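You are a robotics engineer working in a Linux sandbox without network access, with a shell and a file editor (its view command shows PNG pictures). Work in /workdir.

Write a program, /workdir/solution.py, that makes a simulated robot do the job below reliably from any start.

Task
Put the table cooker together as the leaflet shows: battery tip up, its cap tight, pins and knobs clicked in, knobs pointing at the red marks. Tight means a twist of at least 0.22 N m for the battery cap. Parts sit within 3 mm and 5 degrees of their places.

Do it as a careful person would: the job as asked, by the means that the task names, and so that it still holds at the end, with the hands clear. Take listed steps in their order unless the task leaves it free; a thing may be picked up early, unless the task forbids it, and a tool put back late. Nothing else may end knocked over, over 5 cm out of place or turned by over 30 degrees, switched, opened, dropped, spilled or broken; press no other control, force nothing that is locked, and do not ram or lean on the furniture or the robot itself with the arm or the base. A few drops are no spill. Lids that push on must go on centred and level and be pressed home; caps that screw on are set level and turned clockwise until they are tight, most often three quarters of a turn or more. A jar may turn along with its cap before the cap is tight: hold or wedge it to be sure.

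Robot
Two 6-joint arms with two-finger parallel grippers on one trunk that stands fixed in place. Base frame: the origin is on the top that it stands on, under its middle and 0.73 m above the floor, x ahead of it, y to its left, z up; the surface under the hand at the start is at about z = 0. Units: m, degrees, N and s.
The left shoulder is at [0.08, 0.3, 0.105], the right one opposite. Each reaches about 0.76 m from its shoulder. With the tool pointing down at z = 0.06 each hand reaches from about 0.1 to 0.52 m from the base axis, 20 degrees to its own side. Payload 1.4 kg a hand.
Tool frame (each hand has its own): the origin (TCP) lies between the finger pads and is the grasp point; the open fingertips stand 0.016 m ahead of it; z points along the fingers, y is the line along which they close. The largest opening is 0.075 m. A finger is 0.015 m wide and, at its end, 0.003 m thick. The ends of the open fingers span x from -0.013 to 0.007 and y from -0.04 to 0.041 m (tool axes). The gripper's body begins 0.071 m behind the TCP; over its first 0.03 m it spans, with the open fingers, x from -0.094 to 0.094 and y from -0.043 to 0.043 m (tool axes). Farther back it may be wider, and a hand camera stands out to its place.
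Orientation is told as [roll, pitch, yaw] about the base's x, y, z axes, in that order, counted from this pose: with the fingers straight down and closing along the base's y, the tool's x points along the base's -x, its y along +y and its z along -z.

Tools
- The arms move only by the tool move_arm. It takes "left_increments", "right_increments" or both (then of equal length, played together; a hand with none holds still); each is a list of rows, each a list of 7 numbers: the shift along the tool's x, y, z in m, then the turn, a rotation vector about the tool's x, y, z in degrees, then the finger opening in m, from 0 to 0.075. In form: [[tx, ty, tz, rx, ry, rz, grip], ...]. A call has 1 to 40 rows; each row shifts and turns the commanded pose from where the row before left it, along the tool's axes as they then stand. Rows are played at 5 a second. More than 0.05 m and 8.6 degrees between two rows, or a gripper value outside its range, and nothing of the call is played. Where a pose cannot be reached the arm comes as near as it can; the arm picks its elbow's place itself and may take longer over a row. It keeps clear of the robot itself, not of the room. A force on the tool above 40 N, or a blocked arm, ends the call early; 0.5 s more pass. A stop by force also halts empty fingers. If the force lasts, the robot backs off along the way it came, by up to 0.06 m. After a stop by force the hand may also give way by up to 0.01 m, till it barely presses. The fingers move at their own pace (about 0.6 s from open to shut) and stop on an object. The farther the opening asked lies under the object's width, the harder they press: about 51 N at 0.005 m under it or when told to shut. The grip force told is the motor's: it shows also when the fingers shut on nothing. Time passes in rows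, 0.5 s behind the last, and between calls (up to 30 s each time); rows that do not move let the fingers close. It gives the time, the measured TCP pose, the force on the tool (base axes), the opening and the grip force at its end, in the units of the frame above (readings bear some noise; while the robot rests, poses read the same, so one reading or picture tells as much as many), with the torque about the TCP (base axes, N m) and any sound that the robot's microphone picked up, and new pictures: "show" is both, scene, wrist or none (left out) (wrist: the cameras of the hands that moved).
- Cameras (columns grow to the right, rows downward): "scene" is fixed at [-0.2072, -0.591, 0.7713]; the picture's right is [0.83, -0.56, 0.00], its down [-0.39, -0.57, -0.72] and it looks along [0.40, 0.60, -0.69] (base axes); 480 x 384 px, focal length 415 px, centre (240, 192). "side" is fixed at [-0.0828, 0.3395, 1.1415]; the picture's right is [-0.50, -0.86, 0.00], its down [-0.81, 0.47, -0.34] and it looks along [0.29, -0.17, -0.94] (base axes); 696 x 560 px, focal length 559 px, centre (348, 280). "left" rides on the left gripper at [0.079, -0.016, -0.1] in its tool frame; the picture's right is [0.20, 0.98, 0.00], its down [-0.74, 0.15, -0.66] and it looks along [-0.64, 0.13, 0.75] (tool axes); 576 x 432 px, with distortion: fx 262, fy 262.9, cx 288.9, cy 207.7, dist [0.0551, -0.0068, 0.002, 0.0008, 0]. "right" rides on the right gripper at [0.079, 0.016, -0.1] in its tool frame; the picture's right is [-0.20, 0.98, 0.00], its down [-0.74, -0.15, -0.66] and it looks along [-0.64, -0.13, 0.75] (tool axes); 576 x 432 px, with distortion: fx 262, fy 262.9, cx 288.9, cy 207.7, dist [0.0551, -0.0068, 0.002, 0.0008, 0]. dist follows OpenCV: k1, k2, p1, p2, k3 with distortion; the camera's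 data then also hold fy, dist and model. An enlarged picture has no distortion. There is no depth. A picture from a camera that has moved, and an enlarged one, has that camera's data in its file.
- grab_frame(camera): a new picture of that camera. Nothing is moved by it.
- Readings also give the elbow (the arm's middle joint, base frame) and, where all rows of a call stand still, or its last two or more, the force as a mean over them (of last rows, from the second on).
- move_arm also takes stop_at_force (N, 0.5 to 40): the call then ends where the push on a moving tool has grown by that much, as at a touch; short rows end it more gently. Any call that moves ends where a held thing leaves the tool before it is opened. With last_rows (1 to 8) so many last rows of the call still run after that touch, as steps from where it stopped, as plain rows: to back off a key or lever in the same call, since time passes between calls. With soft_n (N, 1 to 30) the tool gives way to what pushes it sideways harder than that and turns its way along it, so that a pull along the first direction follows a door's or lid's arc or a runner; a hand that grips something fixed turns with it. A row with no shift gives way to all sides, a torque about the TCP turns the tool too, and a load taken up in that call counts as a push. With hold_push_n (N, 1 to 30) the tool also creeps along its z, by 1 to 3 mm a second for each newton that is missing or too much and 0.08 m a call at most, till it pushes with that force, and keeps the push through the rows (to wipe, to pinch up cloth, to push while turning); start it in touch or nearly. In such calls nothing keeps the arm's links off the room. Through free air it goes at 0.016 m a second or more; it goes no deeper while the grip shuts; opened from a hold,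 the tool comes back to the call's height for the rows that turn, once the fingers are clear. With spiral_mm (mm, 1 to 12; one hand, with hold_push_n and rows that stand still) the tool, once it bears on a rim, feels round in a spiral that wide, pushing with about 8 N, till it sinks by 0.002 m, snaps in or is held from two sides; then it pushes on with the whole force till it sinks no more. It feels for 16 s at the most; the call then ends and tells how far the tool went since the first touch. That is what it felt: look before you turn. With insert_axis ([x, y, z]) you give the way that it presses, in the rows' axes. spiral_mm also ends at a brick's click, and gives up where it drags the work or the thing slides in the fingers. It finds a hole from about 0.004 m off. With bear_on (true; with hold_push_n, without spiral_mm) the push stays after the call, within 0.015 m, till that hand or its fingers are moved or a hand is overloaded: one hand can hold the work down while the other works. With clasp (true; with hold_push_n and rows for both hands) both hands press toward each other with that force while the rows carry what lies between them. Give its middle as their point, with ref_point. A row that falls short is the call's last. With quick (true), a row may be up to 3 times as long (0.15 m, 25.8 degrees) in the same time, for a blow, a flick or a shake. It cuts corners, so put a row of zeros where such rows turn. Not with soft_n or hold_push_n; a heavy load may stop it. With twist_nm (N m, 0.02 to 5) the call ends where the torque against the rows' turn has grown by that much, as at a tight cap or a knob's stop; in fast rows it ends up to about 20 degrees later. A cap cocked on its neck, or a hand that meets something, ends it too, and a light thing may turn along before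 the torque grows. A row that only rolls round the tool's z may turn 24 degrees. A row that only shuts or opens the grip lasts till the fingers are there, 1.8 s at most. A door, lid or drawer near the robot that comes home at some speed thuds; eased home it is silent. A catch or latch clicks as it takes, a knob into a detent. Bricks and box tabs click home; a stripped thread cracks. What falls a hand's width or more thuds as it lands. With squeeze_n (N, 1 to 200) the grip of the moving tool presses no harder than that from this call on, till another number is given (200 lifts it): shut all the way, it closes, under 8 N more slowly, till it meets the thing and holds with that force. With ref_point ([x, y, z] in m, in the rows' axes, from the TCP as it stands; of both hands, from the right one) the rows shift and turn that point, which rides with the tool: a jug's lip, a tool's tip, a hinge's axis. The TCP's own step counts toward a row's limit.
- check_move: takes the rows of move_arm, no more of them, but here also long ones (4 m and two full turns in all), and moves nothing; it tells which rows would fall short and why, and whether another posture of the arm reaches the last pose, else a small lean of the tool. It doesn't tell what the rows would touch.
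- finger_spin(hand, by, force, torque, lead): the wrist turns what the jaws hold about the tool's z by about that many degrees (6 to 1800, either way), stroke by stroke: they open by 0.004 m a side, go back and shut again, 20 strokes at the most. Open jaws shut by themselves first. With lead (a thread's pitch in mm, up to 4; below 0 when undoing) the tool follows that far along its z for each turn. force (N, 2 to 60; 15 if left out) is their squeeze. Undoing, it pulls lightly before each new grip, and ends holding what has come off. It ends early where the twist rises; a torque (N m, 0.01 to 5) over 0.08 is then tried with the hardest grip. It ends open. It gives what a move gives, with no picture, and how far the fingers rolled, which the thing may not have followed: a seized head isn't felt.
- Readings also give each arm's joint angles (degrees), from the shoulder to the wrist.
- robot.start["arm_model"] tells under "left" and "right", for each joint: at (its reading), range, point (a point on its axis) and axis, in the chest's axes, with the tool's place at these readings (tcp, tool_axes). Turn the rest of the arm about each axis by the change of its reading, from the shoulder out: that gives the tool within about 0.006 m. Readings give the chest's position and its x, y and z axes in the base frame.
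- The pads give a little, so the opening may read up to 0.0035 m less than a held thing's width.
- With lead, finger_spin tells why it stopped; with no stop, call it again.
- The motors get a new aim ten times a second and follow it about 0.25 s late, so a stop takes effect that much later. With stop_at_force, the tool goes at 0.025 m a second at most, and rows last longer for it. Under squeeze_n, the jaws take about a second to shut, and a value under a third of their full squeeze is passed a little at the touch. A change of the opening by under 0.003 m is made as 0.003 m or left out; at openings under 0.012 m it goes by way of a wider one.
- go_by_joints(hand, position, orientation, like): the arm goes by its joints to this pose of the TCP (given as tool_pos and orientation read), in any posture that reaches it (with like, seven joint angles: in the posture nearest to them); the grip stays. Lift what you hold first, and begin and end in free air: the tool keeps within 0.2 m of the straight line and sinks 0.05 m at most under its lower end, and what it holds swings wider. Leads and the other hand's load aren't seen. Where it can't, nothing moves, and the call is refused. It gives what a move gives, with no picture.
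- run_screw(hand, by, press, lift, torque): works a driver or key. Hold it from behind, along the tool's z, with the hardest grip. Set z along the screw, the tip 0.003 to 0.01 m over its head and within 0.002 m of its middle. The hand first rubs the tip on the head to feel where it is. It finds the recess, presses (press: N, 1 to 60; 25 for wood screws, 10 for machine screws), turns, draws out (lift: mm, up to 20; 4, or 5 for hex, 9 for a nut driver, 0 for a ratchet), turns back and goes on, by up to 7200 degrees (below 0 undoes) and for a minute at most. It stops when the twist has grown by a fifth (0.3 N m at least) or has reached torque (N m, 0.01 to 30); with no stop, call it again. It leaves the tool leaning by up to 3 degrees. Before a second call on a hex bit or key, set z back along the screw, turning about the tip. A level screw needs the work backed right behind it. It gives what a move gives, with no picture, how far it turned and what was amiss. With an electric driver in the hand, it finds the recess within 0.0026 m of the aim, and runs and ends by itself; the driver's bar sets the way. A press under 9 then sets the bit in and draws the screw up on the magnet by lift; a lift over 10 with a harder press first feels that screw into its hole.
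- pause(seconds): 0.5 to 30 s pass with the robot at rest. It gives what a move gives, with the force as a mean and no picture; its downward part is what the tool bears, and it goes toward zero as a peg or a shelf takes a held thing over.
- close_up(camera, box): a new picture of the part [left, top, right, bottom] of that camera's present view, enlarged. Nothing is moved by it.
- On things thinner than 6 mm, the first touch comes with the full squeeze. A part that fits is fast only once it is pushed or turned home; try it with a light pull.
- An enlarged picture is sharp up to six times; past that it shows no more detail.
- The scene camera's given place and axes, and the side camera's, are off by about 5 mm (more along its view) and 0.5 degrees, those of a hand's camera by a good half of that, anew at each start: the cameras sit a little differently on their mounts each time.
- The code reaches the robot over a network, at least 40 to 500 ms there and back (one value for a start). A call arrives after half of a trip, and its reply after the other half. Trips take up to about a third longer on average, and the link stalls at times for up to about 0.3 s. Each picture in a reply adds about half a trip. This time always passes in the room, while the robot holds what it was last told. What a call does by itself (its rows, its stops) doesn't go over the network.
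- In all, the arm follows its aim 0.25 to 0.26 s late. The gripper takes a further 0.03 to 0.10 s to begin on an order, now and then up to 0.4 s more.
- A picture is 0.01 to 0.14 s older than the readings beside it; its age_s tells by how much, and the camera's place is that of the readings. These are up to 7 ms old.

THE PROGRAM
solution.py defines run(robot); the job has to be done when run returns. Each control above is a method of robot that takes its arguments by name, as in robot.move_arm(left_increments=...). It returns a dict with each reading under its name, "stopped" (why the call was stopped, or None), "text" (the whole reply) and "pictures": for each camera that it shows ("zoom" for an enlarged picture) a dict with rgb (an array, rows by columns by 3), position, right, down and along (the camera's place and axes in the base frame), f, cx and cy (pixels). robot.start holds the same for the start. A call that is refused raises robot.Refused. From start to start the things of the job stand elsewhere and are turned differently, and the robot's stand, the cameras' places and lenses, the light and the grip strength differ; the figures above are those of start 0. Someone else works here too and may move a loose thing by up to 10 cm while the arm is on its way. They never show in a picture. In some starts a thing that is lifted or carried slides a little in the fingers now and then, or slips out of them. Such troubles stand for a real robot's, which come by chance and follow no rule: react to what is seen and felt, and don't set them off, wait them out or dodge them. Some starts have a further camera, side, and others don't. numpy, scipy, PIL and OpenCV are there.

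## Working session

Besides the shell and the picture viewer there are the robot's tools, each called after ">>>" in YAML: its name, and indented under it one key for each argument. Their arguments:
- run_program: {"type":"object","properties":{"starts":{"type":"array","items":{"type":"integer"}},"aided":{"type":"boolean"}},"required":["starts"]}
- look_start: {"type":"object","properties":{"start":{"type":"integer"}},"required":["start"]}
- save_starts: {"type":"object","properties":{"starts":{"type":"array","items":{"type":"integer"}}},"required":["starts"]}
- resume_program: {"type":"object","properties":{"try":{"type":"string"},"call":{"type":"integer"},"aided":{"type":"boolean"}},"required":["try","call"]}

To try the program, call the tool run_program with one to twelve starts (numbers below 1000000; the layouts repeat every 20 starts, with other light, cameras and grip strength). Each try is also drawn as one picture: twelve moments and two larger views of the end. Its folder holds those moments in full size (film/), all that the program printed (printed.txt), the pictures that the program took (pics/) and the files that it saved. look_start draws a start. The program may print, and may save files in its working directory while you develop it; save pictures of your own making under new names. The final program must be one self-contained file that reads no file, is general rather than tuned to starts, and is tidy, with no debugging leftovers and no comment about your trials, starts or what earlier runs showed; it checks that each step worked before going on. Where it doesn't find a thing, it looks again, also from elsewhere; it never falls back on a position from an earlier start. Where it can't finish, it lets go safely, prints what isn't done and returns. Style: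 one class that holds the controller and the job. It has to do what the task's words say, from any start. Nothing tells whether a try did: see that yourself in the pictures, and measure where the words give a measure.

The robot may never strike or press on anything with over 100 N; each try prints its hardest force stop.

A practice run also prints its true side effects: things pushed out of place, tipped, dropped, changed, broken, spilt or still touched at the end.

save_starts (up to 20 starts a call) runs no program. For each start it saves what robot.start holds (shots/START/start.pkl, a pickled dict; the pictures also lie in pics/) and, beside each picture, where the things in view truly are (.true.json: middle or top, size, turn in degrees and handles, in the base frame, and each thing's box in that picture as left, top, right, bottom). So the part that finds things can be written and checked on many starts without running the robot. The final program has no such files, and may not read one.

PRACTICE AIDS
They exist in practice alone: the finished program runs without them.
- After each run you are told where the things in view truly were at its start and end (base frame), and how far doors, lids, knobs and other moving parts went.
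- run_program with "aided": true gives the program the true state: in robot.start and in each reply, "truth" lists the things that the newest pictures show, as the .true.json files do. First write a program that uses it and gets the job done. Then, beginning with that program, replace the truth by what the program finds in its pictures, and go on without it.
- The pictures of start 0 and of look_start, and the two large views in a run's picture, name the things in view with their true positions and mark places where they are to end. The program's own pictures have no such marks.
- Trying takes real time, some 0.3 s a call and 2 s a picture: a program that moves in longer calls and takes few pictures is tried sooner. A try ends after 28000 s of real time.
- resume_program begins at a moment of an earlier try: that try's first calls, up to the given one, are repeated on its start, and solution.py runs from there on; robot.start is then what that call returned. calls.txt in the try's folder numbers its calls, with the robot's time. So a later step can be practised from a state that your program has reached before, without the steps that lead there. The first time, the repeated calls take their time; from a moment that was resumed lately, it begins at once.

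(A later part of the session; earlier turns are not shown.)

```bash
cd /workdir/dev; cat src/9a_plan.py
```

```text
    # ------------------------------------------------------------ planning

    def site(self, part, T, role, grasps=None):
        """A place where a part is picked up ('source'), put down ('stage') or put in ('seat')."""
        low = apply(T, SKINS[part.kind][:, :3])[:, 2].min()
        rise = FITS[part.kind][0] * MM + .025 if role == 'seat' or low > 2 * MM else .04
        poses, grasps, setbacks = symmetries(part.kind, T), grasps or GRASPS[part.kind], 0 if grasps else part.setbacks
        if role == 'stage' and len(poses) > 4:
            poses = poses[::2]
        tools = poses @ np.array([grasp.T for grasp in grasps])[:, None]
        costs, usable = np.full((2, *tools.shape[:2]), np.inf), tools[..., 2, 2] < -.4
        for arm, cost in zip(self.arms, costs):
            U = tools[usable]
            room = self.postures(arm, np.array([U, shift(z=rise) @ U, raised(U, rise)]))[1].min(0)
            sight = (U @ arm.mount)[:, :3, 3] - apply(T, middle_of(part.kind))
            steepness = np.arcsin(sight[:, 2] / norm(sight, axis=1))
            cost[usable] = (np.where(room < 2.5 * DEG, np.inf, np.maximum(1.6 - room / (10 * DEG), 0) ** 2)
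                            + np.maximum(2 - steepness / (22 * DEG), 0) ** 2 * (2 if role == 'seat' else .5)
                            + 4 * (1 + U[:, 2, 2]) ** 2)
        costs += (np.array([grasp.cost for grasp in grasps])[:, None] + setbacks) / 2
        return Record(part=part, T=T, role=role, rise=rise, poses=poses, grasps=grasps, tools=tools, costs=costs,
                      checked=np.zeros(costs.shape, bool))

    def check_site(self, site, a, g, every=False):
        """Add the cost of near misses to the best unchecked ways for one arm and grasp; tells if any was due."""
        arm, costs, checked, push = self.arms[a], site.costs[a, g], site.checked[a, g], FITS[site.part.kind][2]
        if checked[costs.argmin()] and not every or costs[~checked].min(initial=np.inf) == np.inf:
            return False
        due = [k for k in np.argsort(costs) if not checked[k] and costs[k] < np.inf][:6]
        tools = raised(site.tools[g, due][:, None], np.array([0, .3, .65, 1]) * site.rise)
        opening = site.grasps[g].opening if site.role == 'source' else site.grasps[g].release
        costs[due] += self.crowding(arm, tools, opening, site.part)
        if push and site.role == 'seat':
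            costs[due] += self.strain(arm, tools[:, 0], push + 3)
        checked[due] = True
        return True

    def strain(self, arm, tools, push):
        """For tool poses, a cost for how far the aim of a push lies past the joints' ends or inside the arm."""
        q = inverse(arm.root, tools)[0]
        aims = q - arm.zero + push * push_lead(arm.root, q, np.zeros(3))
        beyond = np.maximum(aims - JOINT_MAX, JOINT_MIN - aims).max(1)
        inside_arm = -own_gap(links(arm.root, aims), hand_balls(0))
        return np.maximum(beyond / (3 * DEG), 0) ** 2 + np.maximum(inside_arm / (5 * MM), 0) ** 2

    def crowding(self, arm, tools, opening, part):
        """For rows of tool poses, a cost for how near hand and arm come to anything but the part."""
        other, fingers = self.other(arm), 2 * len(FINGER_BALLS)
        reading, other.reading = other.reading, other.park - other.zero
        gap, height = self.gaps(arm, inverse(arm.root, tools.reshape(-1, 4, 4))[0], opening, skip=[part])
        other.reading = reading
        tips, rest, low, high = [values.reshape(len(tools), -1).min(1) for values in (
            gap[:, :fingers], gap[:, fingers:], height[:, :fingers], height[:, fingers:])]
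        rest = np.minimum(rest, high)
        cost = (np.maximum(1 - tips / .008, 0) ** 2 * 2 + np.maximum(1 - rest / .025, 0) ** 2 * 3
                + np.maximum(.5 - low / MM, 0) ** 2)
        return np.where(np.minimum.reduce([tips, rest - 2 * MM, low + 1.5 * MM]) > -self.daring, cost, np.inf)

    def stages(self, part, grasps=None):
        """Free places to put a part down on its way."""
        if part.kind == 'pot rest':
            guard = any(other.kind == 'wind guard' and other.done for other in self.parts)
            slots = [self.cooker.T @ other.seat for other in without(self.parts, [part]) if other.kind == part.kind]
            return [self.site(part, T, 'seat', grasps) for T in [*(self.rack.T @ RACK_SLOTS), *slots * guard]
                    if all(norm((T - thing.T)[:3, 3]) > .015 for thing in self.things())]
        spots, radius = grid((.06, .56), (-.38, .7), .02, 5 * MM).reshape(-1, 3), max(LOOKS[part.kind][1] / 2, .02)
        room = np.minimum(self.room_at(spots, [part]), ball_gap(np.c_[spots, 0 * spots[:, 0]], POLE)) - radius
        poses = [T for T in lying_poses(part.kind) if part.kind not in PINS or abs(T[2, 2]) < .1]
        poses = poses[::5] if part.kind in KNOBS else poses[::2] if part.kind == 'wind guard' else poses
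        places = [shift(x, y) @ poses[self.random.integers(len(poses))]
                  for x, y, _ in self.random.choice(spots[room > .018], 300)]
        if part.kind in PINS:
            places += [self.cooker.T @ shift(x * MM, y * MM, TOP * MM) @ T for x, y in LEDGES for T in poses]
        return [self.site(part, T, 'stage', grasps) for T in places]

    def best_move(self, source, target, limit=np.inf):
        """The cheapest arm and grasp for a move between two sites, checked as far as needed."""
        while True:
            costs = source.costs.min(2) + target.costs.min(2)
            a, g = np.unravel_index(costs.argmin(), costs.shape)
            if costs[a, g] >= limit:
                return None
            if not (self.check_site(source, a, g) or self.check_site(target, a, g)):
                take, put = [site.poses[site.costs[a, g].argmin()] for site in (source, target)]
                return Record(cost=costs[a, g], arm=self.arms[a], grasp=source.grasps[g], source=source,
                              target=target, take=take, put=put, final=False, choice=(a, g))

    def relay(self, source, stages, seat=None, limit=np.inf):
        """A good move to one of the stages, counting the move from there on to the seat if one is given."""
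        ends = [source, seat] if seat else [source]
        for site in ends:
            for a, g in np.ndindex(site.costs.shape[:2]):
                while self.check_site(site, a, g):
                    pass
        hopes = [sum((end.costs.min(2) + stage.costs.min(2)).min() for end in ends) for stage in stages]
        best = None
        for k in np.argsort(hopes):
            if hopes[k] + len(ends) >= limit:
                break
            onward = self.best_move(stages[k], seat, limit) if seat else Record(cost=0)
            move = onward and self.best_move(source, stages[k], limit - onward.cost)
            if move:
                best, limit = move, move.cost + onward.cost
        return best

    def plan(self, part):
        """The next move toward a part's seat; only if there is no other, one that may graze something."""
        for self.daring in np.array([0, 2.5, 5]) * MM:
            move = self.next_move(part)
            if move:
                return move
        raise RuntimeError(f'the hands cannot get at the {part.name}')

    def next_move(self, part):
        """A move of a part, or of its twin that is hardest to reach: to its seat, or to where that is easier."""
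        place = self.cooker.T @ part.seat
        twins = [twin for twin in self.parts if twin.kind == part.kind and not twin.done and twin.T is not None]
        twins.sort(key=lambda twin: (norm((twin.T - place)[:2, 3]) > .025, -norm((twin.T - self.left.root)[:2, 3])))
        source = next(filter(self.can_use, (self.site(twin, twin.T, 'source') for twin in twins)), None)
        if source is None:
            return self.clear_way(twins[0])
        seat = self.site(source.part, place, 'seat')
        direct = self.best_move(source, seat)
        if direct:
            direct.final = True
            if direct.cost < DETOUR + 2:
                return direct
        stages = self.stages(source.part)
        return (self.relay(source, stages, seat, direct.cost - DETOUR if direct else np.inf) or direct
                or self.can_use(seat) and self.relay(source, stages))

    def can_use(self, site):
        return self.best_move(site, site) is not None

    def clear_way(self, part):
        """A move that takes away a loose part which keeps the hand from another one."""
        loose = [other for other in without(self.things(), [part, self.cooker, self.rack]) if not other.done]
        for other in sorted(loose, key=lambda other: norm((other.T - part.T)[:2, 3]))[:4]:
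            T, other.T = other.T, None
            helps, other.T = self.can_use(self.site(part, part.T, 'source')), T
            stages = [stage for stage in self.stages(other) if norm((stage.T - part.T)[:2, 3]) > .18] if helps else []
            move = stages and self.relay(self.site(other, T, 'source'), stages)
            if move:
                return move
        return None

    def plan_held(self, arm, to_seat):
        """A move for the part in the hand as it really sits there: to its seat, or else to any free place."""
        part, grasps = arm.part, [Record(**{**vars(arm.grasp), 'T': inv(arm.hold)})]
        costs = np.array([[[0 if holder is arm else np.inf]] for holder in self.arms])
        hand = Record(part=part, grasps=grasps, poses=[None], costs=costs, checked=costs >= 0)
        move = to_seat and self.best_move(hand, self.site(part, self.cooker.T @ part.seat, 'seat', grasps))
        if move:
            move.final = True
        move = move or self.relay(hand, self.stages(part, grasps))
        if not move:
            raise RuntimeError(f'there is no place to put the {part.name} down')
        return move

    def plan_turning(self, cap):
        """A move that takes the cap on its neck, with the tool poses in its frame for a long clockwise stroke."""
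        site, options, self.daring = self.site(cap, cap.T, 'source'), [], 0
        for a, g in np.ndindex(site.costs.shape[:2]):
            while self.check_site(site, a, g, every=True):
                pass
            for steps in range(1, 10):
                costs = site.costs[a, g][np.arange(36)[:, None] - np.arange(steps + 1)].max(1) + 25 / steps
                options.append((costs.min(), a, g, costs.argmin(), steps))
        cost, a, g, first, steps = min(options)
        if cost == np.inf:
            raise RuntimeError('the hands have no room to turn the cap')
        arc = turn(2, (first - np.linspace(0, steps, 4 * steps + 1)) * 10 * DEG) @ site.grasps[g].T
        return Record(arm=self.arms[a], grasp=site.grasps[g], source=site, take=site.poses[first], choice=(a, g),
                      arc=arc, stroke=steps * 10 * DEG)
```

```bash
cd /workdir/dev; cat src/9b_handle.py
```

```text
    # ------------------------------------------------------------ measuring at close range

    def zoom(self, arm, kind, T, margin):
        """An enlarged view of a thing and its surroundings."""
        around = margin * np.vstack([np.eye(3), -np.eye(3)])
        return self.picture(arm, (apply(T, SKINS[kind][:, :3])[:, None] + around).reshape(-1, 3))

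    def sight_part(self, arm, part, T, reach):
        """Where a loose part that should be near T is; None if it is not there."""
        doubt = None
        if part.kind == 'pot rest' and T[2, 2] > .99:
            # A standing rest shows only its edge, so its distance is taken from what it stands in.
            T, doubt = self.sight_seat(arm, part.T, part.kind), spread(.4, 2)
        view = self.zoom(arm, part.kind, T, reach)
        found = self.match(view, part.kind, look_alikes(part.kind, T), reach, self.scenery(arm, [part]), doubt)
        return found.T if found.score > RECOGNISED else None

    def sight_load(self, arm):
        """Measure how the part sits in the fingers, where it may have swung or slid."""
        kind, pads = arm.part.kind, shift(z=.012)
        view = self.zoom(arm, kind, self.tool(arm) @ arm.hold, .01)
        tool, hand = self.tool(arm), self.scenery(arm, [arm.part])[-1:]
        doubt = (spread(.4, (3, 6, 1.5), inv(arm.anchor) @ pads)
                 + spread((0, 0, 1.2), 0, pose((tool @ arm.anchor)[:3, :3].T)))
        found = self.match(view, kind, [tool @ arm.anchor], .008, hand, doubt)
        if found.score < .72:
            swings = [turn(0, a * DEG) @ turn(1, b * DEG) for a in (-8, 0, 8) for b in range(-24, 25, 8)]
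            again = self.match(view, kind, tool @ pads @ np.array(swings) @ inv(pads) @ arm.anchor, .015, hand, doubt)
            found = again if again.merit > found.merit + .06 else found
        if found.score < RECOGNISED:
            raise RuntimeError(f'the {kind} is not in the hand as it should be')
        if apart(kind, tool @ arm.anchor, found.T, 2 * MM, 4 * DEG):
            arm.anchor = inv(tool) @ found.T
            found = fit(view, SHAPES[kind], found.T, found.T, doubt, hand, (2, 1.5, 1.3))
        arm.hold = inv(tool) @ found.T

    def sight_seat(self, arm, seat, kind):
        """Where a seat is, as this camera sees the cooker or the rack and what is already on it."""
        def together(things):
            return [s for thing in things for s in moved(SHAPES[thing.kind], inv(base.T) @ thing.T)]

        if kind == 'pot rest' and seat[2, 3] < .03:
            base = self.rack
            built = hosts = [base] + [part for part in self.things() if part.kind == kind and part.T[2, 2] > .99
                                      and norm((part.T - base.T)[:3, 3]) < 2 * RACK_PITCH]
        else:
            # Pan, guard and rests have play, so the last word goes to what holds the part.
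            base = self.cooker
            built = [base] + [part for part in self.parts if part.done]
            hosts = [thing for thing in built
                     if (thing.kind == 'wind guard' if kind == 'pot rest' else thing.kind not in LOOSE)]
        view = self.zoom(arm, kind, seat, max(.075 - np.ptp(SKINS[kind][:, 0]) / 2, .015))
        solids, scenery, frame = together(built), self.scenery(arm, built), inv(base.T) @ seat
        starts = [T for _, T in slide(view, solids, base.T, .07 * view.f[0], scenery, count=2)] + [base.T, *base.seen]
        rough = max((fit(view, solids, T, base.T, spread((5, 5, 2), (.35, .35, 1), frame), scenery, (7, 5, 3, 2, 1.3))
                     for T in starts), key=lambda f: f.score, default=None)
        if not rough or rough.score < .35:
            raise RuntimeError(f'the seat of the {kind} is not to be seen')
        base.seen = [rough.T]
        scenery.append((together(without(built, hosts)), rough.T))
        doubt = spread((1, 1, .4), (.15, .15, .7), frame)
        return fit(view, together(hosts), rough.T, rough.T, doubt, scenery, (4, 3, 2, 1.3, 1)).T @ frame

    # ------------------------------------------------------------ picking up

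    def approach(self, move, beyond=()):
        """Bring the open fingers round a part; gives its pose as it is seen from there, or None if it has moved."""
        arm, part, rise = move.arm, move.source.part, move.source.rise
        tool, arm.grip = inv(part.T) @ move.take @ move.grasp.T, move.grasp.opening
        self.travel(arm, inverse(arm.root, raised(part.T @ tool, rise))[0], 4, [part.T @ tool, *beyond])
        seen = self.sight_part(arm, part, part.T, .022)
        if self.has_moved(part, part.T, seen):
            return None
        self.settle(arm, raised(seen @ tool, .65 * rise), 2 * MM, 2)
        if norm(self.settle(arm, raised(seen @ tool, 2 * MM), 2.5 * MM, 2)[:3]) > 5 * MM:
            raise RuntimeError(f'the fingers do not get round the {part.name}')
        earlier, seen = seen, self.sight_part(arm, part, seen, .008)
        if self.has_moved(part, earlier, seen):
            self.withdraw(arm, rise)
            return None
        self.settle(arm, seen @ tool, .8 * MM, 3)
        return seen

    def has_moved(self, part, expected, seen):
        """Whether a part is gone from where it was expected, which is then noted."""
        if seen is not None and not apart(part.kind, expected, seen, .014, 8 * DEG):
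            return False
        part.last, part.T, part.done = expected, None if seen is None else laid_down(part.kind, seen), False
        return True

    def close_on(self, arm, grasp):
        """Shut the fingers, and make sure that they have met the part."""
        self.set_grip(arm, 0)
        if not -4 * MM < self.opening(arm) - grasp.width < 2 * MM:
            raise RuntimeError('the fingers have missed the part')

    def pick(self, move):
        """Take a part as planned; tells whether it was there."""
        arm, part, grasp = move.arm, move.source.part, move.grasp
        seen = self.approach(move)
        if seen is None:
            return False
        hold = inv(self.tool(arm)) @ seen @ inv(part.T) @ move.take
        self.close_on(arm, grasp)
        arm.part, arm.grasp = part, grasp
        arm.hold = arm.anchor = shift(y=-(hold @ grasp.T)[1, 3]) @ hold
        self.withdraw(arm, move.source.rise)
        self.sight_load(arm)
        return True

    def withdraw(self, arm, rise):
        """Lift the held part straight up, or draw the open fingers off it."""
        tool = self.tool(arm)
        self.ease(arm, shift(z=rise) @ tool if arm.part else raised(tool, rise), speed=.04, rows=3)

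    # ------------------------------------------------------------ putting down and putting in

    def put(self, move):
        """Bring the held part to its planned place and let go of it there."""
        arm, part = move.arm, move.arm.part
        for _ in range(3):
            if apart(part.kind, inv(move.grasp.T), arm.hold, 5 * MM, 6 * DEG):
                move = self.plan_held(arm, move.final)
            tool = move.put @ inv(arm.hold)
            self.travel(arm, inverse(arm.root, shift(z=move.target.rise) @ tool)[0], 4, [tool])
            self.sight_load(arm)
            if not apart(part.kind, inv(move.grasp.T), arm.hold, 5 * MM, 6 * DEG):
                break
        if move.target.role == 'stage':
            self.set_down(arm, move.put)
        else:
            self.insert(arm, move.put)
        part.T = move.put
        self.let_go(arm)
        self.withdraw(arm, move.target.rise)
        if move.target.role == 'seat':
            self.check_seat(arm, part, move.final)

    def height(self, arm, place):
        """How far the held part is above a place."""
        return (self.tool(arm) @ arm.hold - place)[2, 3]

    def lower(self, arm, place, height, **options):
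        """Aim the held part at a height above a place; tells how high it stays."""
        self.ease(arm, shift(z=height) @ place @ inv(arm.hold), **options)
        return self.height(arm, place)

    def set_down(self, arm, place):
        """Lower the held part until the table bears it."""
        self.settle(arm, shift(z=.012) @ place @ inv(arm.hold), 1.5 * MM, 2)
        for height in np.arange(6, -20, -4) * MM:
            if self.lower(arm, place, height, rows=5) > height + 2.5 * MM:
                return

    def relax(self, arm):
        """Take the strain off the hand."""
        self.move(arm, interpolate(arm.aim, arm.reading + arm.sag, .01, 3 * DEG))

    def let_go(self, arm):
        self.relax(arm)
        self.set_grip(arm, arm.grasp.release)
        arm.part = None

    def insert(self, arm, seat):
        """Line the held part up over its seat and ease it home."""
        kind = arm.part.kind
        engage, home, push = FITS[kind] * np.array([MM, MM, 1])
        seen, self.snapped = self.sight_seat(arm, seat, kind), False
        self.lower(arm, seen, engage + .018, speed=.05, rows=3)
        for attempt in range(3):
            self.settle(arm, shift(z=engage + 6 * MM) @ seen @ inv(arm.hold), 1.5 * MM, 2)
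            self.sight_load(arm)
            seen = self.sight_seat(arm, seat, kind)
            self.settle(arm, shift(z=engage + 3 * MM) @ seen @ inv(arm.hold), .6 * MM)
            height = self.feed(arm, seen, engage, min(home, engage / 2))
            if height < home and (not push or self.press(arm, push + 5 * attempt)):
                return
            if abs(height - engage) < 6 * MM:
                self.touch_up(arm, engage - height)
            self.lower(arm, seen, engage + 6 * MM, speed=.03, rows=1)
        raise RuntimeError(f'the {kind} does not go in')

    def touch_up(self, arm, rise):
        """Slide the held part's estimate along the line of sight to the height that was felt."""
        ray = (arm.hold - arm.mount)[:3, 3]
        arm.hold = arm.anchor = pose(p=ray * rise / (self.tool(arm)[2, :3] @ ray)) @ arm.hold

    def feed(self, arm, seat, engage, sunk):
        """Ease the held part down, feeling round once where it is held up too high; tells how high it stays."""
        height, felt = self.lower(arm, seat, engage - 2 * MM, speed=.012, rows=7), False
        for _ in range(10):
            aim = max(height - (2 * MM if height > engage - 4 * MM else .015), -MM)
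            before, height = height, self.lower(arm, seat, aim, speed=.015, rows=7, force=3)
            stalled = before - height < .8 * MM
            if height < min(sunk, 1.2 * MM) and arm.part.kind != 'cap' or stalled and (felt or height < sunk):
                break
            if stalled:
                height, felt = self.feel_round(arm, seat, height), True
        return height

    def feel_round(self, arm, seat, height):
        """Tap lightly along a widening spiral until the part sinks."""
        for turns in np.linspace(0, 1, 25) + [[0], [1], [2]]:
            path = (.8 + .8 * turns) * MM * np.array([np.cos(2 * np.pi * turns), np.sin(2 * np.pi * turns)])
            self.jiggle(arm, shift(*path, height) @ seat @ inv(arm.hold), np.full(len(turns), 2.5), 2)
            if self.height(arm, seat) < height - 1.5 * MM:
                break
        return self.height(arm, seat)

    def press(self, arm, push):
        """Push the held part straight down, harder and harder; tells whether it has snapped in."""
        for force in np.arange(8, min(push, 33) + 1, 5):
            aim = arm.reading + arm.sag + self.lead(arm, force)
            if self.snapped or not self.play(arm, np.vstack([interpolate(arm.aim, aim, .008, 2.5 * DEG)[1:], aim])):
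                break
        self.relax(arm)
        return self.snapped

    def tighten(self, move):
        """Turn the cap clockwise, stroke by stroke, until it twice running resists with more than the twist asked."""
        arm, cap = move.arm, move.source.part
        seen, resisted = self.approach(move, cap.T @ move.arc[-1:]), 0
        if seen is None:
            return
        for _ in range(int(CAP_TURNS * 2 * np.pi / move.stroke) + 2):
            self.close_on(arm, move.grasp)
            start = self.tool(arm)
            ran = self.sweep(arm, seen @ move.arc, 2, twist_nm=CAP_TWIST)
            turned = -yaw_of(self.tool(arm) @ inv(start))
            resisted = 0 if ran else 1 + resisted * (turned < 15 * DEG)
            self.relax(arm)
            self.set_grip(arm, move.grasp.opening)
            if resisted == 2:
                break
            self.sweep(arm, seen @ move.arc[max(int(turned / (2.5 * DEG)), 3)::-3])
            self.settle(arm, seen @ move.arc[0], MM, 2)
            seen = self.sight_part(arm, cap, seen, .008)
            if self.has_moved(cap, cap.T, seen):
                raise RuntimeError('the cap has come off its neck')
        self.withdraw(arm, move.source.rise)
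        cap.done = False
        self.check_seat(arm, cap, resisted == 2)
        self.cap_tight = cap.done

    def check_seat(self, arm, part, final):
        """Measure a part that was put in; it is done if it sits right."""
        seat = self.sight_seat(arm, part.T, part.kind)
        view = self.zoom(arm, part.kind, seat, .012)
        drift = seat @ inv(part.T)
        scenery = [(S, drift @ T) for S, T in self.scenery(arm, [part])[:-1]] + self.scenery(arm)[-1:]
        doubt = spread((.4, .4, 2) if part.kind == 'pot rest' else 2, 3)
        found = self.match(view, part.kind, [seat], .008, scenery, doubt)
        error = offset(seat, found.T)
        if found.score < RECOGNISED:
            part.last, part.T = part.T, None
        elif apart(part.kind, seat, found.T, 2.7 * MM, 4 * DEG) or part.kind == 'cap' and norm(error[:2]) > 1.3 * MM:
            part.T = nudge(part.T, error)
        else:
            part.T, part.done = nudge(part.T, error * [1, 1, 0, 0, 0, 1] * (part.kind in LOOSE)), final

    # ------------------------------------------------------------ the job

    def recover(self):
        """After a mishap: note what was lost, get clear, and put down what is still held."""
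        for arm in self.arms:
            if arm.part and self.opening(arm) < max(arm.grasp.width - 4 * MM, .8 * MM):
                arm.part.last, arm.part.T, arm.part = self.tool(arm) @ arm.hold, None, None
            if not self.parked(arm):
                with suppress(RuntimeError):
                    self.relax(arm)
                    if not arm.part and not arm.grip:
                        self.set_grip(arm, min(self.opening(arm) + .012, OPEN))
                    self.withdraw(arm, .03)
            if arm.part:
                self.put(self.plan_held(arm, False))

    def find_again(self, part):
        """Look for a part that is not where it was, first round its last place."""
        nearness = np.exp(-norm((CELLS - part.last[:3, 3])[..., :2], axis=2) / .06) if part.last is not None else 0
        self.search(nearness + np.full(CELLS.shape[:2], 1e-3), [part])
        if part.T is None:
            raise RuntimeError(f'the {part.name} is nowhere to be seen')

    def advance(self, part):
        """Take a part one move nearer to its seat, or screw it down there."""
        if part.T is None:
            self.find_again(part)
        move = self.plan_turning(part) if part.done else self.plan(part)
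        twin = move.source.part
        if twin.kind == part.kind:
            twin.T, part.T, move.source.part = part.T, twin.T, part
        try:
            if part.done:
                self.tighten(move)
            elif self.pick(move):
                self.put(move)
        except RuntimeError:
            move.source.part.setbacks[move.choice] += 2
            raise

    def finished(self, part):
        return part.done and (part.kind != 'cap' or self.cap_tight)

    def fit_part(self, part):
        """Get one part to its seat, trying again where something goes amiss."""
        trouble = 'it does not sit right'
        for _ in range(9):
            try:
                if any(arm.part for arm in self.arms):
                    self.recover()
                self.advance(part)
            except RuntimeError as mishap:
                trouble = mishap
                with suppress(RuntimeError):
                    self.recover()
            if self.finished(part):
                return
        raise RuntimeError(f'the {part.name} could not be fitted: {trouble}')

    def clear_hands(self):
        """Put down what is still held and draw both hands away."""
        for arm in self.arms:
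            if arm.part:
                with suppress(RuntimeError):
                    self.recover()
            with suppress(RuntimeError):
                self.park(arm)

    def run(self):
        try:
            self.prepare()
            self.survey()
            for part in self.parts:
                self.fit_part(part)
        except RuntimeError as trouble:
            print(f'Stopped: {trouble}.')
        self.clear_hands()
        left_over = [part.name for part in self.parts if not self.finished(part)]
        print('Not done: ' + ', '.join(left_over) + '.' if left_over else 'The cooker is put together.')


def run(robot):
    CookerJob(robot).run()
```

```bash
cd /workdir/dev; cat dev_run.py debug.py exper.py lg.py ovl.py raw.py pl.py ed.py build.py cfg.json
```

```text
from debug import *
import glob,json
class Quit(Exception): pass
class D(Debug):
    FITS=False
    TRACE=('fit_part','pick','put','sight_part','sight_seat','insert','feed','feel_round','press','tighten','check_seat','set_down','search','recover','advance','touch_up')
    def solve_calibration(s,seen):
        r=super().solve_calibration(seen);s.log('CAL',P(s.cooker.T),'rms',np.sqrt((r*r).mean()).round(2),'max',abs(r).max().round(1))
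    def match(s,view,kind,*a,**k):
        f=super().match(view,kind,*a,**k)
        if s.clutter is not None: s.log(f'match {kind} v{view.n} merit {f.merit:.2f} score {f.score:.2f}')
        return f
    def traced(s,name,f):
        return super().traced(name,f) if name not in('pick','put') else (lambda m:super(D,s).traced(name,lambda:f(m))())
    def plan(s,part,*a):
        t=time.process_time();m=super().plan(part,*a)
        s.log('PLAN',m.source.part.name,s.daring or '', f"{m.arm.side} final={m.final} c{m.cost:.1f} t{np.arccos(-m.grasp.T[2,2])/DEG*np.sign(-m.grasp.T[2,0]):.0f} {P(m.take)} -> {P(m.put)}",f'cpu {time.process_time()-t:.0f}');return m
    def realign(s,arm):
        q=arm.reading;super().realign(arm);d=abs(arm.reading-q).max()/DEG
        if d>1.5: s.log('REALIGN',(arm.reading-q)/DEG)
    def settle(s,arm,target,*a):
        n=s.n;e=super().settle(arm,target,*a);s.log(f'settle x{s.n-n}',e*UN,'sag',arm.sag/DEG);return e
    def ease(s,arm,target,**k):
        super().ease(arm,target,**k)
        if sys._getframe(1).f_code.co_name=='settle': q=inverse(arm.root,target)[0];s.log('EASE',arm.side,q/DEG,(s.joints(arm)-q)/DEG,arm.sag/DEG,dead_band(q)/DEG,bool(arm.part))
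    def lower(s,arm,place,h,**k):
        r=super().lower(arm,place,h,**k);s.log(f'lower {h*1e3:.1f} -> {r*1e3:.1f}',offset(place,s.tool(arm)@arm.hold)*UN,'F',s.reply[arm.side+'_contact_force']);return r
    def sight_load(s,arm):
        h=arm.hold;r=super().sight_load(arm);G=inv(arm.grasp.T)
        s.log('load change',offset(h,arm.hold)*UN,'vs plan (tool)',(arm.hold-G)[:3,3]*1e3,'opening',round(s.opening(arm)*1e3,1));return r
    def set_grip(s,arm,o):
        super().set_grip(arm,o);s.log('grip',round(o*1e3,1),round(s.opening(arm)*1e3,1),s.reply[arm.side+'_gripper_force'])
    def bear(s,arm,*a):
        super().bear(arm,*a);s.log('bear',a,'F',s.reply[arm.side+'_contact_force'],'T',s.reply[arm.side+'_torque'],'at',(s.tool(arm)@arm.hold)[:3,3]*1e3,'lead',(arm.aim-arm.reading)/DEG)
    def call(s,control,**k):
        if time.time()-s.t0>s.limit: raise Quit('real time limit')
        r=CookerJob.call(s,control,**k);s.n+=1
        if r.get('stopped'): s.log('STOPPED',r['stopped'])
        extra={a:b for a,b in r.items() if not a.startswith(('left_','right_','chest','pictures','text','truth','clock','stopped','left j','right j','taken','stops so','head pan')) and 'times;' not in a}
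        if extra and control!='check_move': s.log('EXTRA',extra)
        if control=='check_move' and ('short' in r['text'] or not hasattr(s,'cm')): s.cm=1;s.log('CHECKMOVE',list(r)[:6],r['text'][:330].replace('\n',' '))
        if control in('finger_spin',): s.log('SPIN',repr([l for l in r['text'].split('\n') if not l.startswith(('left_','right_','chest'))]),P(s.tool(next(a for a in s.arms if a.side==k['hand']))),s.reply[k['hand']+'_opening'],s.reply[k['hand']+'_torque'],s.reply[k['hand']+'_contact_force'])
        return r
def run(robot):
    cfg=json.load(open('/workdir/dev/cfg.json'));start=int(os.getcwd().split('start')[1].split('_')[0]);cfg={**cfg,**cfg.get(str(start),{})};D.limit=cfg.get('limit',1e9)
    if cfg.get('from'):
        j=load(glob.glob(f'/workdir/runs/{cfg["from"][0]}*start{start}')[0]+f'/ck_{cfg["from"][1]}.pkl',D,robot);j.reply=dict(j.reply,**robot.start)
    else: j=D(robot)
    try:
        if not cfg.get('from'): j.prepare();j.survey();j.checkpoint('survey')
        for p in j.things(): j.log('FOUND',short(p))
        for e in cfg.get('exp',[]):
            import exper;getattr(exper,e)(j)
        for i in cfg.get('only',range(19)):
            if not j.parts[i].done: j.fit_part(j.parts[i]);j.checkpoint(f'{i:02d}')
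    except Exception: j.log(traceback.format_exc());print(traceback.format_exc()[-200:])
    print('done:',[i for i,p in enumerate(j.parts) if p.done]);j.flush()
"""development wrapper: logs, overlays, checkpoints"""
import sys,os,time,pickle,traceback,functools,subprocess
os.environ.setdefault('OMP_NUM_THREADS','1');os.environ.setdefault('OPENBLAS_NUM_THREADS','1')
import job
from job import *
cv2.setNumThreads(1)
np.set_printoptions(precision=2,suppress=True,linewidth=220)
PAL=np.array([(200,160,110),(255,255,255),(0,0,0),(255,255,0),(255,120,0),(255,0,0),(0,0,255),(130,70,60)],np.uint8)
UN=np.array([1e3]*3+[1/DEG]*3)
def gam(a,g=.65): return (255*(a/255.)**g).astype(np.uint8)
def draw(view,solids,T,scenery=(),im=None,col=(0,255,0),px=8):
    if im is None: im=gam(view.rgb)
    for u,v in model_edges(view,solids,T,scenery,px).pixels-.5: cv2.circle(im,(int(u*16),int(v*16)),9,col,-1,cv2.LINE_AA,4)
    return im
def P(T): return f'[{T[0,3]*1e3:.1f} {T[1,3]*1e3:.1f} {T[2,3]*1e3:.1f} yaw {yaw_of(T)/DEG:.1f} tilt {np.arccos(np.clip(T[2,2],-1,1))/DEG:.1f}]'
def short(x):
    if isinstance(x,Record):
        if hasattr(x,'side'): return x.side
        if hasattr(x,'name'): return x.name+(P(x.T) if x.T is not None else '')
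        if hasattr(x,'rgb'): return f'view{getattr(x,"n","")}'
        if hasattr(x,'score'): return f'fit({x.score:.2f} {P(x.T) if hasattr(x,"T") else ""})'
        return 'rec('+','.join(f'{k}={short(v)}' for k,v in vars(x).items())+')'
    if isinstance(x,np.ndarray): return P(x) if x.shape==(4,4) else str(x) if x.size<13 else f'arr{x.shape}'
    if isinstance(x,(list,tuple)): return '('+','.join(map(short,x))+')' if len(x)<7 else f'list{len(x)}'
    if isinstance(x,float): return f'{x:.4g}'
    return str(x)
def slim(v):
    for k in('tones','labels'): setattr(v,k,None)
    v.blurred={};return v
def fatten(v): v.tones=np.log(v.rgb.astype(np.float32)+20);return v
class Debug(CookerJob):
    TRACE=()
    def __init__(s,robot,state=None):
        s.n=0;s.f=open('log.txt','a');s.depth=0;s.t0=time.time();s.shown=None;os.makedirs('ov',exist_ok=True)
        if state is None: super().__init__(robot)
        else:
            s.__dict__.update(state);s.robot=robot
            for v in s.wide_views: fatten(v)
        if not hasattr(job,'fit0'): job.fit0=job.fit
        def fit(view,solids,T,prior,doubt,scenery=(),*a,**k):
            f=job.fit0(view,solids,T,prior,doubt,scenery,*a,**k);name=next((k for k,v in SHAPES.items() if v is solids),'other')
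            if s.FITS: s.log(f'fit {name} v{getattr(view,"n","")} {f.score:.2f} {P(f.T)} d={offset(prior,f.T)*UN}')
            if hasattr(view,'n'):
                if s.shown is None or s.shown[0] is not view: s.flush();s.shown=(view,{})
                key=(name,tuple((f.T[:3,3]*30).round()))
                if key not in s.shown[1] or s.shown[1][key][0]<f.score: s.shown[1][key]=(f.score,solids,f.T,scenery)
            return f
        job.fit=fit
        for name in s.TRACE: setattr(s,name,s.traced(name,getattr(s,name)))
    FITS=True
    def flush(s):
        if s.shown:
            v,F=s.shown;im=gam(v.rgb)
            for (sc,S,T,sce),col in zip(sorted(F.values(),key=lambda f:-f[0]),[(0,255,0),(255,0,255),(0,255,255)]): draw(v,S,T,sce,im,col)
            cv2.putText(im,str(v.n),(4,16),0,.55,(255,0,0),2);cv2.imwrite(f'ov/{v.n:04d}.jpg',im[:,:,::-1],[1,92]);s.shown=None
    def traced(s,name,f):
        def g(*a,**k):
            s.log(f'> {name} '+' '.join(map(short,a))+' '+' '.join(f'{x}={short(y)}' for x,y in k.items()));s.depth+=1;t=time.process_time()
            try: r=f(*a,**k)
            except Exception as e: s.depth-=1;s.log(f'! {name}: {e!r}');raise
            s.depth-=1;t=time.process_time()-t
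            if r is not None or t>3: s.log(f'< {name} {short(r)} cpu {t:.1f}')
            return r
        return g
    def log(s,*a): print(f'{s.n:4d} '+' '*s.depth+' '.join(map(str,a)),file=s.f,flush=True)
    def call(s,control,**k):
        r=super().call(control,**k);s.n+=1
        t=r.get('text','')
        if r.get('stopped'): s.log('STOPPED',r['stopped'])
        if control in('finger_spin',) or 'sound' in t.lower() or 'heard' in t.lower(): s.log('TEXT',{a:b for a,b in r.items() if not a.startswith(('left_','right_','chest','pictures','text','truth'))})
        return r
    def picture(s,arm,points=None):
        v=super().picture(arm,points);v.n=s.n;s.flush();s.shown=(v,{})
        if s.clutter is not None:
            os.makedirs('snap',exist_ok=True);st={k:x for k,x in s.__dict__.items() if k not in('robot','f','shown','depth','t0','examined','chart','wide_views') and not callable(x)};st['reply']={k:x for k,x in s.reply.items() if k!='pictures'};st['wide_views']=[]
            pickle.dump((st,slim(Record(**vars(v)))),open(f'snap/{s.n:04d}.pkl','wb'))
        return v
    def checkpoint(s,name):
        keep=[(v,v.tones,v.labels,v.blurred) for v in s.wide_views]
        for v in s.wide_views: slim(v)
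        st={k:v for k,v in s.__dict__.items() if k not in('robot','f','shown','depth','t0','examined') and not callable(v)};st['reply']={k:v for k,v in s.reply.items() if k!='pictures'}
        pickle.dump(st,open(f'ck_{name}.pkl','wb'));s.log('CHECKPOINT',name,f'real {time.time()-s.t0:.0f} cpu {time.process_time():.0f} clock {s.reply["clock"]}')
        for v,a,b,c in keep: v.tones,v.labels,v.blurred=a,b,c
def load(path,cls=Debug,robot=None): return cls(robot,pickle.load(open(path,'rb')))
def chart_image(j,f=2):
    w=j.chart[...,0]+1e-9;im=np.stack([j.chart[...,1]/w*255,j.chart[...,1]/w*255,255*(w>1e-6)],-1);C=CELLS.reshape(-1,3)+.004*Z
    for S,T,c in [(j.room.screens,j.room.T,(255,0,0))]+[(SHAPES[t.kind],t.T,(0,200,0)) for t in j.things()]:
        m=(distance(S,apply(inv(T),C))<.003).reshape(w.shape);im[m]=.4*im[m]+.6*np.array(c)
    if j.clutter is not None: im[j.clutter<0]=(255,0,255)
    return cv2.resize(im[::-1,::-1].astype(np.uint8),None,fx=f,fy=f,interpolation=0)
def snap(run,n,cls=Debug):
    import glob
    st,v=pickle.load(open(glob.glob(f'/workdir/runs/{run}')[0]+f'/snap/{n:04d}.pkl','rb'));j=cls(None,st);fatten(v);j.picture=lambda arm,points=None:v;return j,v
from debug import *
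def txt(r): return [l for l in r['text'].split('\n') if not l.startswith(('left_','right_','chest','clock','head'))]
def trials(j,plan):
    normal=j.insert
    def insert(arm,seat):
        kind=arm.part.kind;engage=FITS[kind][0]*MM;seen=j.sight_seat(arm,seat,kind);j.lower(arm,seen,engage+.018,speed=.05,rows=3);lo=type(j).__mro__[2].lower
        for n,(mode,dx,dy) in enumerate(plan):
            j.settle(arm,shift(z=engage+6*MM)@seen@inv(arm.hold),1.5*MM,1)
            if n%3==0 or mode!='tap': j.sight_load(arm);seen=j.sight_seat(arm,seat,kind)
            place=shift(dx*MM,dy*MM)@seen;at=lambda:((j.tool(arm)@arm.hold-seen)[:3,3]*1e3).round(1)
            j.settle(arm,shift(z=engage+3*MM)@place@inv(arm.hold),.6*MM,2);a=at()
            h=lo(j,arm,place,engage-2*MM,speed=.012,rows=7);b=at();h=lo(j,arm,place,h-2*MM,speed=.015,rows=7,force=3);c=at();d=''
            t,cl,n0=time.time(),j.reply['clock'],j.n
            if h>engage-1.5*MM and mode=='own': j.feel_round(arm,place,h);d=f'{at()} calls {j.n-n0}'
            if h>engage-1.5*MM and mode=='builtin':
                ax=(forward(arm.told_root,arm.aim)[:3,:3].T@-Z).tolist();r=j.call('move_arm',**{arm.side+'_increments':[[0]*7]*2},hold_push_n=5,spiral_mm=5,insert_axis=ax)
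                d=f'{at()} F {r[arm.side+"_contact_force"]} {txt(r)}';j.call('pause',seconds=1);d+=f' then F {j.reply[arm.side+"_contact_force"]}'
                arm.aim=arm.reading;j.ease(arm,shift(z=.025)@j.tool(arm),rows=3);d+=f' up {at()}';j.realign(arm)
            j.log('TRIAL',mode,dx,dy,a,b,c,d,f'real {time.time()-t:.0f} sim {j.reply["clock"]-cl:.0f}' if d else '')
        j.insert=normal;normal(arm,seat)
    j.insert=insert
TAPS=[('tap',x,y) for x,y in((0,0),(1,0),(-1,0),(0,1),(0,-1),(2,0),(-2,0),(0,2),(0,-2))]
SEEK=[(m,x,y) for x,y in((2.5,1),(-1,3),(-2.5,-2)) for m in('own','builtin')]
def collar(j): trials(j,TAPS+SEEK)
def battery(j): trials(j,TAPS[:1]+TAPS[5:]+SEEK[:4])
def loose_cap(j):
    def insert(arm,seat):
        if arm.part.kind!='cap': return normal(arm,seat)
        seen=j.sight_seat(arm,seat,'cap');j.lower(arm,seen,.03,speed=.05,rows=3);j.settle(arm,shift(z=.018)@seen@inv(arm.hold),1.5*MM,2)
        j.sight_load(arm);j.seen=seen=j.sight_seat(arm,seat,'cap');j.settle(arm,shift(z=.014)@seen@inv(arm.hold),.6*MM);j.feed(arm,seen,.009,True)
    normal=j.insert;j.insert=insert
def state(j,arm,tag):
    r=j.reply;e=offset(j.seen,j.tool(arm)@arm.hold)*UN
    j.log('CAP',tag,e,'T',r[arm.side+'_torque'],'F',r[arm.side+'_contact_force'],'lag',(arm.aim-arm.reading)/DEG,'open',r[arm.side+'_opening'])
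def look(j,arm,tag):
    s=j.sight_seat(arm,j.cooker.T@j.parts[14].seat,'cap');v=j.zoom(arm,'cap',s,.015);f=j.match(v,'cap',[s@shift(z=.005)],.01,j.scenery(arm)[-2:-1] if arm.part else j.scenery(arm)[-1:],spread((2,2,5),3));j.log('CAPLOOK',tag,offset(s,f.T)*UN,f.score,P(s))
def spin(j):
    loose_cap(j)
    def tighten(arm):
        j.relax(arm);state(j,arm,'start');j.log('ARC',len(j.turning_arc(arm)[0]),j.turning_arc(arm)[1],arm.reading/DEG)
        for by in (60,120,360,360,60):
            r=j.call('finger_spin',hand=arm.side,by=by,force=15,torque=.3,lead=2);state(j,arm,by);j.log(arm.reading/DEG);arm.grip=j.opening(arm);look(j,arm,by)
        arm.aim,arm.part=arm.reading,None
    j.tighten=tighten
def strokes(j):
    loose_cap(j)
    def tighten(arm):
        j.relax(arm);state(j,arm,'start');total=0
        for stroke in range(9):
            arc,now=j.turning_arc(arm);j.log('ARC',len(arc),now)
            if stroke:
                j.let_go(arm);arm.part=j.parts[14];first=max(len(arc)-25,0);j.sweep(arm,arc[first:now+1][::-1]);j.settle(arm,arc[first],MM,2);j.set_grip(arm,0);now=first
            for k in range(now,len(arc)-2,2):
                j.sweep(arm,shift(z=(j.tool(arm)-arc[k])[2,3])@arc[k:k+3],3);total+=10;state(j,arm,total)
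                if abs((arm.aim-arm.reading)[5])>4*DEG: break
            else: look(j,arm,total);continue
            break
        for t in (0,.3,.5,.5,.7,.9,1.2,1.5,2,2.5):
            j.bear(arm,3,t);j.call('pause',seconds=1);state(j,arm,f'twist {t}')
            if 'crack' in str(j.reply.get('heard')): break
        j.let_go(arm);look(j,arm,'end')
    j.tighten=tighten
import sys,glob,re
"""lg.py RUN [first last] [-v]: compact log"""
d=glob.glob(f'/workdir/runs/{sys.argv[1]}')[0];A=[a for a in sys.argv[2:] if a[0]!='-'];a,b=(int(A[0]),int(A[1])) if A else (0,9999);v='-v' in sys.argv
last=''
for l in open(d+'/log.txt'):
    m=re.match(r'\s*(\d+) \s*(.*)',l)
    if not m or not a<=int(m[1])<=b: continue
    t=re.sub(r' +',' ',m[2]).replace('[ ','[');t=re.sub(r' cpu [\d.]+$','',t)
    if re.match("EXTRA {'(taken|stops so|head pan, tilt': .[-0-9., ]*.})|TEXT",t): continue
    t=t.replace('hand out of reach, approached as far as the arm can','OOR');t=re.sub(r'stopped in row.*limit at|\(the readings.*','',t)
    if v:
        if re.match('FOUND|> sight|EASE|CAL|CHECK|> (adv|pick|put|feed|insert|check|press|feel|set_d)|< (adv|put|fit_p|feed)',t): continue
        t=re.sub(r' sag .*','',t)
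    else:
        if not re.match('PLAN|< check_seat|! |STOPPED|TEXT|EXTRA|< pick False|< feel|> search|< sight_part None',t): continue
        if t.startswith('!') and t.split(':',1)[1]==last: continue
        if t.startswith('!'): last=t.split(':',1)[1]
        else: last=''
        t=re.sub(r' \[.*-> .*','',t) if t.startswith('PLAN') else t.replace('< check_seat rec(error=','chk ').replace('RuntimeError','')
    print(m[1],t[:200],end='\n' if v else ' | ')
print()
import sys,glob,cv2;sys.path.insert(0,'/workdir/dev')
from show import sheet
"""ovl.py RUN s:n s:n ..."""
F=[min(glob.glob(f'/workdir/runs/{sys.argv[1]}*start{a.split(":")[0]}/ov/*.jpg'),key=lambda f:abs(int(f[-8:-4])+.1-int(a.split(":")[1]))) for a in sys.argv[2:]];w=576 if len(F)<4 else 432
sheet([cv2.imread(f)[:,:,::-1] for f in F],'/tmp/a.png',min(len(F),1750//w),(w,w*3//4))
import sys,glob;sys.path.insert(0,'/workdir/dev')
from debug import *
from show import sheet
"""raw.py RUN s:n ...: raw snapshots"""
I=[]
for a in sys.argv[2:]:
    s,n=a.split(':');f=min(glob.glob(f'/workdir/runs/{sys.argv[1]}*start{s}/snap/*.pkl'),key=lambda f:abs(int(f[-8:-4])+.1-int(n)))
    I.append(gam(pickle.load(open(f,'rb'))[1].rgb,.55))
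w=576 if len(I)<7 else 432
sheet(I,'/tmp/a.png',min(len(I),1750//w),(w,w*3//4))
import sys,os,glob;sys.path.insert(0,'/workdir/dev');os.chdir('/tmp')
from debug import *
def show(m):
    G=m.grasp.T
    return f"{m.arm.side[0]}{'' if m.final else '>top' if m.target.T[2,3]>.05 else '>stage'} c{m.cost:.1f} "+('E' if abs(G[2,1])>.9 else f"t{np.arccos(-G[2,2])/DEG*np.sign(-G[2,0]):.0f}")
def state(d):
    j=load(d+'/ck_survey.pkl')
    j.daring=0;j.cap_tight=False;j.cooker.seen=[];j.rack.seen=[]
    for p in j.parts: p.setbacks=np.zeros((2,len(GRASPS[p.kind]),1));p.last=None
    for a in j.arms: a.barred=[]
    for p,(k,x,y,z,a) in zip(j.parts,STEPS): p.seat=shift(x*MM,y*MM,z*MM)@turn(2,a*DEG);p.T=laid_down(k,p.T) if k in PINS else upright(p.T,0 if k!='pot rest' else .004)
    return j
if __name__=='__main__':
  only=eval(sys.argv[2]) if len(sys.argv)>2 else range(19);quiet=len(sys.argv)>3
  for d in sorted(glob.glob(f'/workdir/runs/{sys.argv[1]}*')):
    if not os.path.exists(d+'/ck_survey.pkl'): continue
    j=state(d);out=[]
    for i,p in enumerate(j.parts):
        o=f'{i}:';t=time.time();worst=0
        for _ in range(4*(i in only)):
            try: m=j.plan(p)
            except RuntimeError: o+=' NONE';worst=99;break
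            if j.daring: o+=f' DARE{j.daring*1e3}';worst=99
            w=m.source.part;worst=max(worst,m.cost)
            if w.kind==p.kind: w.T,p.T=p.T,w.T;w=p
            else: o+=' clear '+w.kind
            w.T=m.target.T;o+=' '+show(m)
            if m.final: break
        p.T=j.cooker.T@p.seat;p.done=True
        if i==14 and i in only:
            m=j.plan_turning(p);G=m.grasp.T;o+=f' turn {m.arm.side[0]} t{np.arccos(-G[2,2])/DEG*np.sign(-G[2,0]):.0f} {m.stroke/DEG:.0f}'
        if i in only and (not quiet or worst>float(sys.argv[3])): out.append(o+(f' ({time.time()-t:.0f}s)' if time.time()-t>4 else ''))
    print(d[-2:],' | '.join(out),flush=True)
def sub(name,old,new,count=1):
    import glob
    f=glob.glob(f'/workdir/dev/src/{name}*.py')[0];s=open(f).read();assert s.count(old)>=1,(name,old);assert count!=1 or s.count(old)==1,('many',old)
    open(f,'w').write(s.replace(old,new))
def between(name,start,end,new):
    import glob
    f=glob.glob(f'/workdir/dev/src/{name}*.py')[0];s=open(f).read();a=s.index(start);b=s.index(end,a+1) if end else len(s)
    open(f,'w').write(s[:a]+new+s[b:])
import glob
open('/workdir/dev/job.py','w').write(''.join(open(f).read() for f in sorted(glob.glob('/workdir/dev/src/*.py'))))
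{"limit":1500,"55":{"exp":["collar"],"only":[15,16,17,18]},"56":{"exp":["battery","spin"],"only":[13,14,5]},"57":{"only":[0,1,2,3,4,5,6]},"58":{"exp":["strokes"],"only":[13,14,17,18]},"59":{"exp":["spin"],"only":[13,14,1,2]},"60":{"only":[1,2,3,4,6]}}
```

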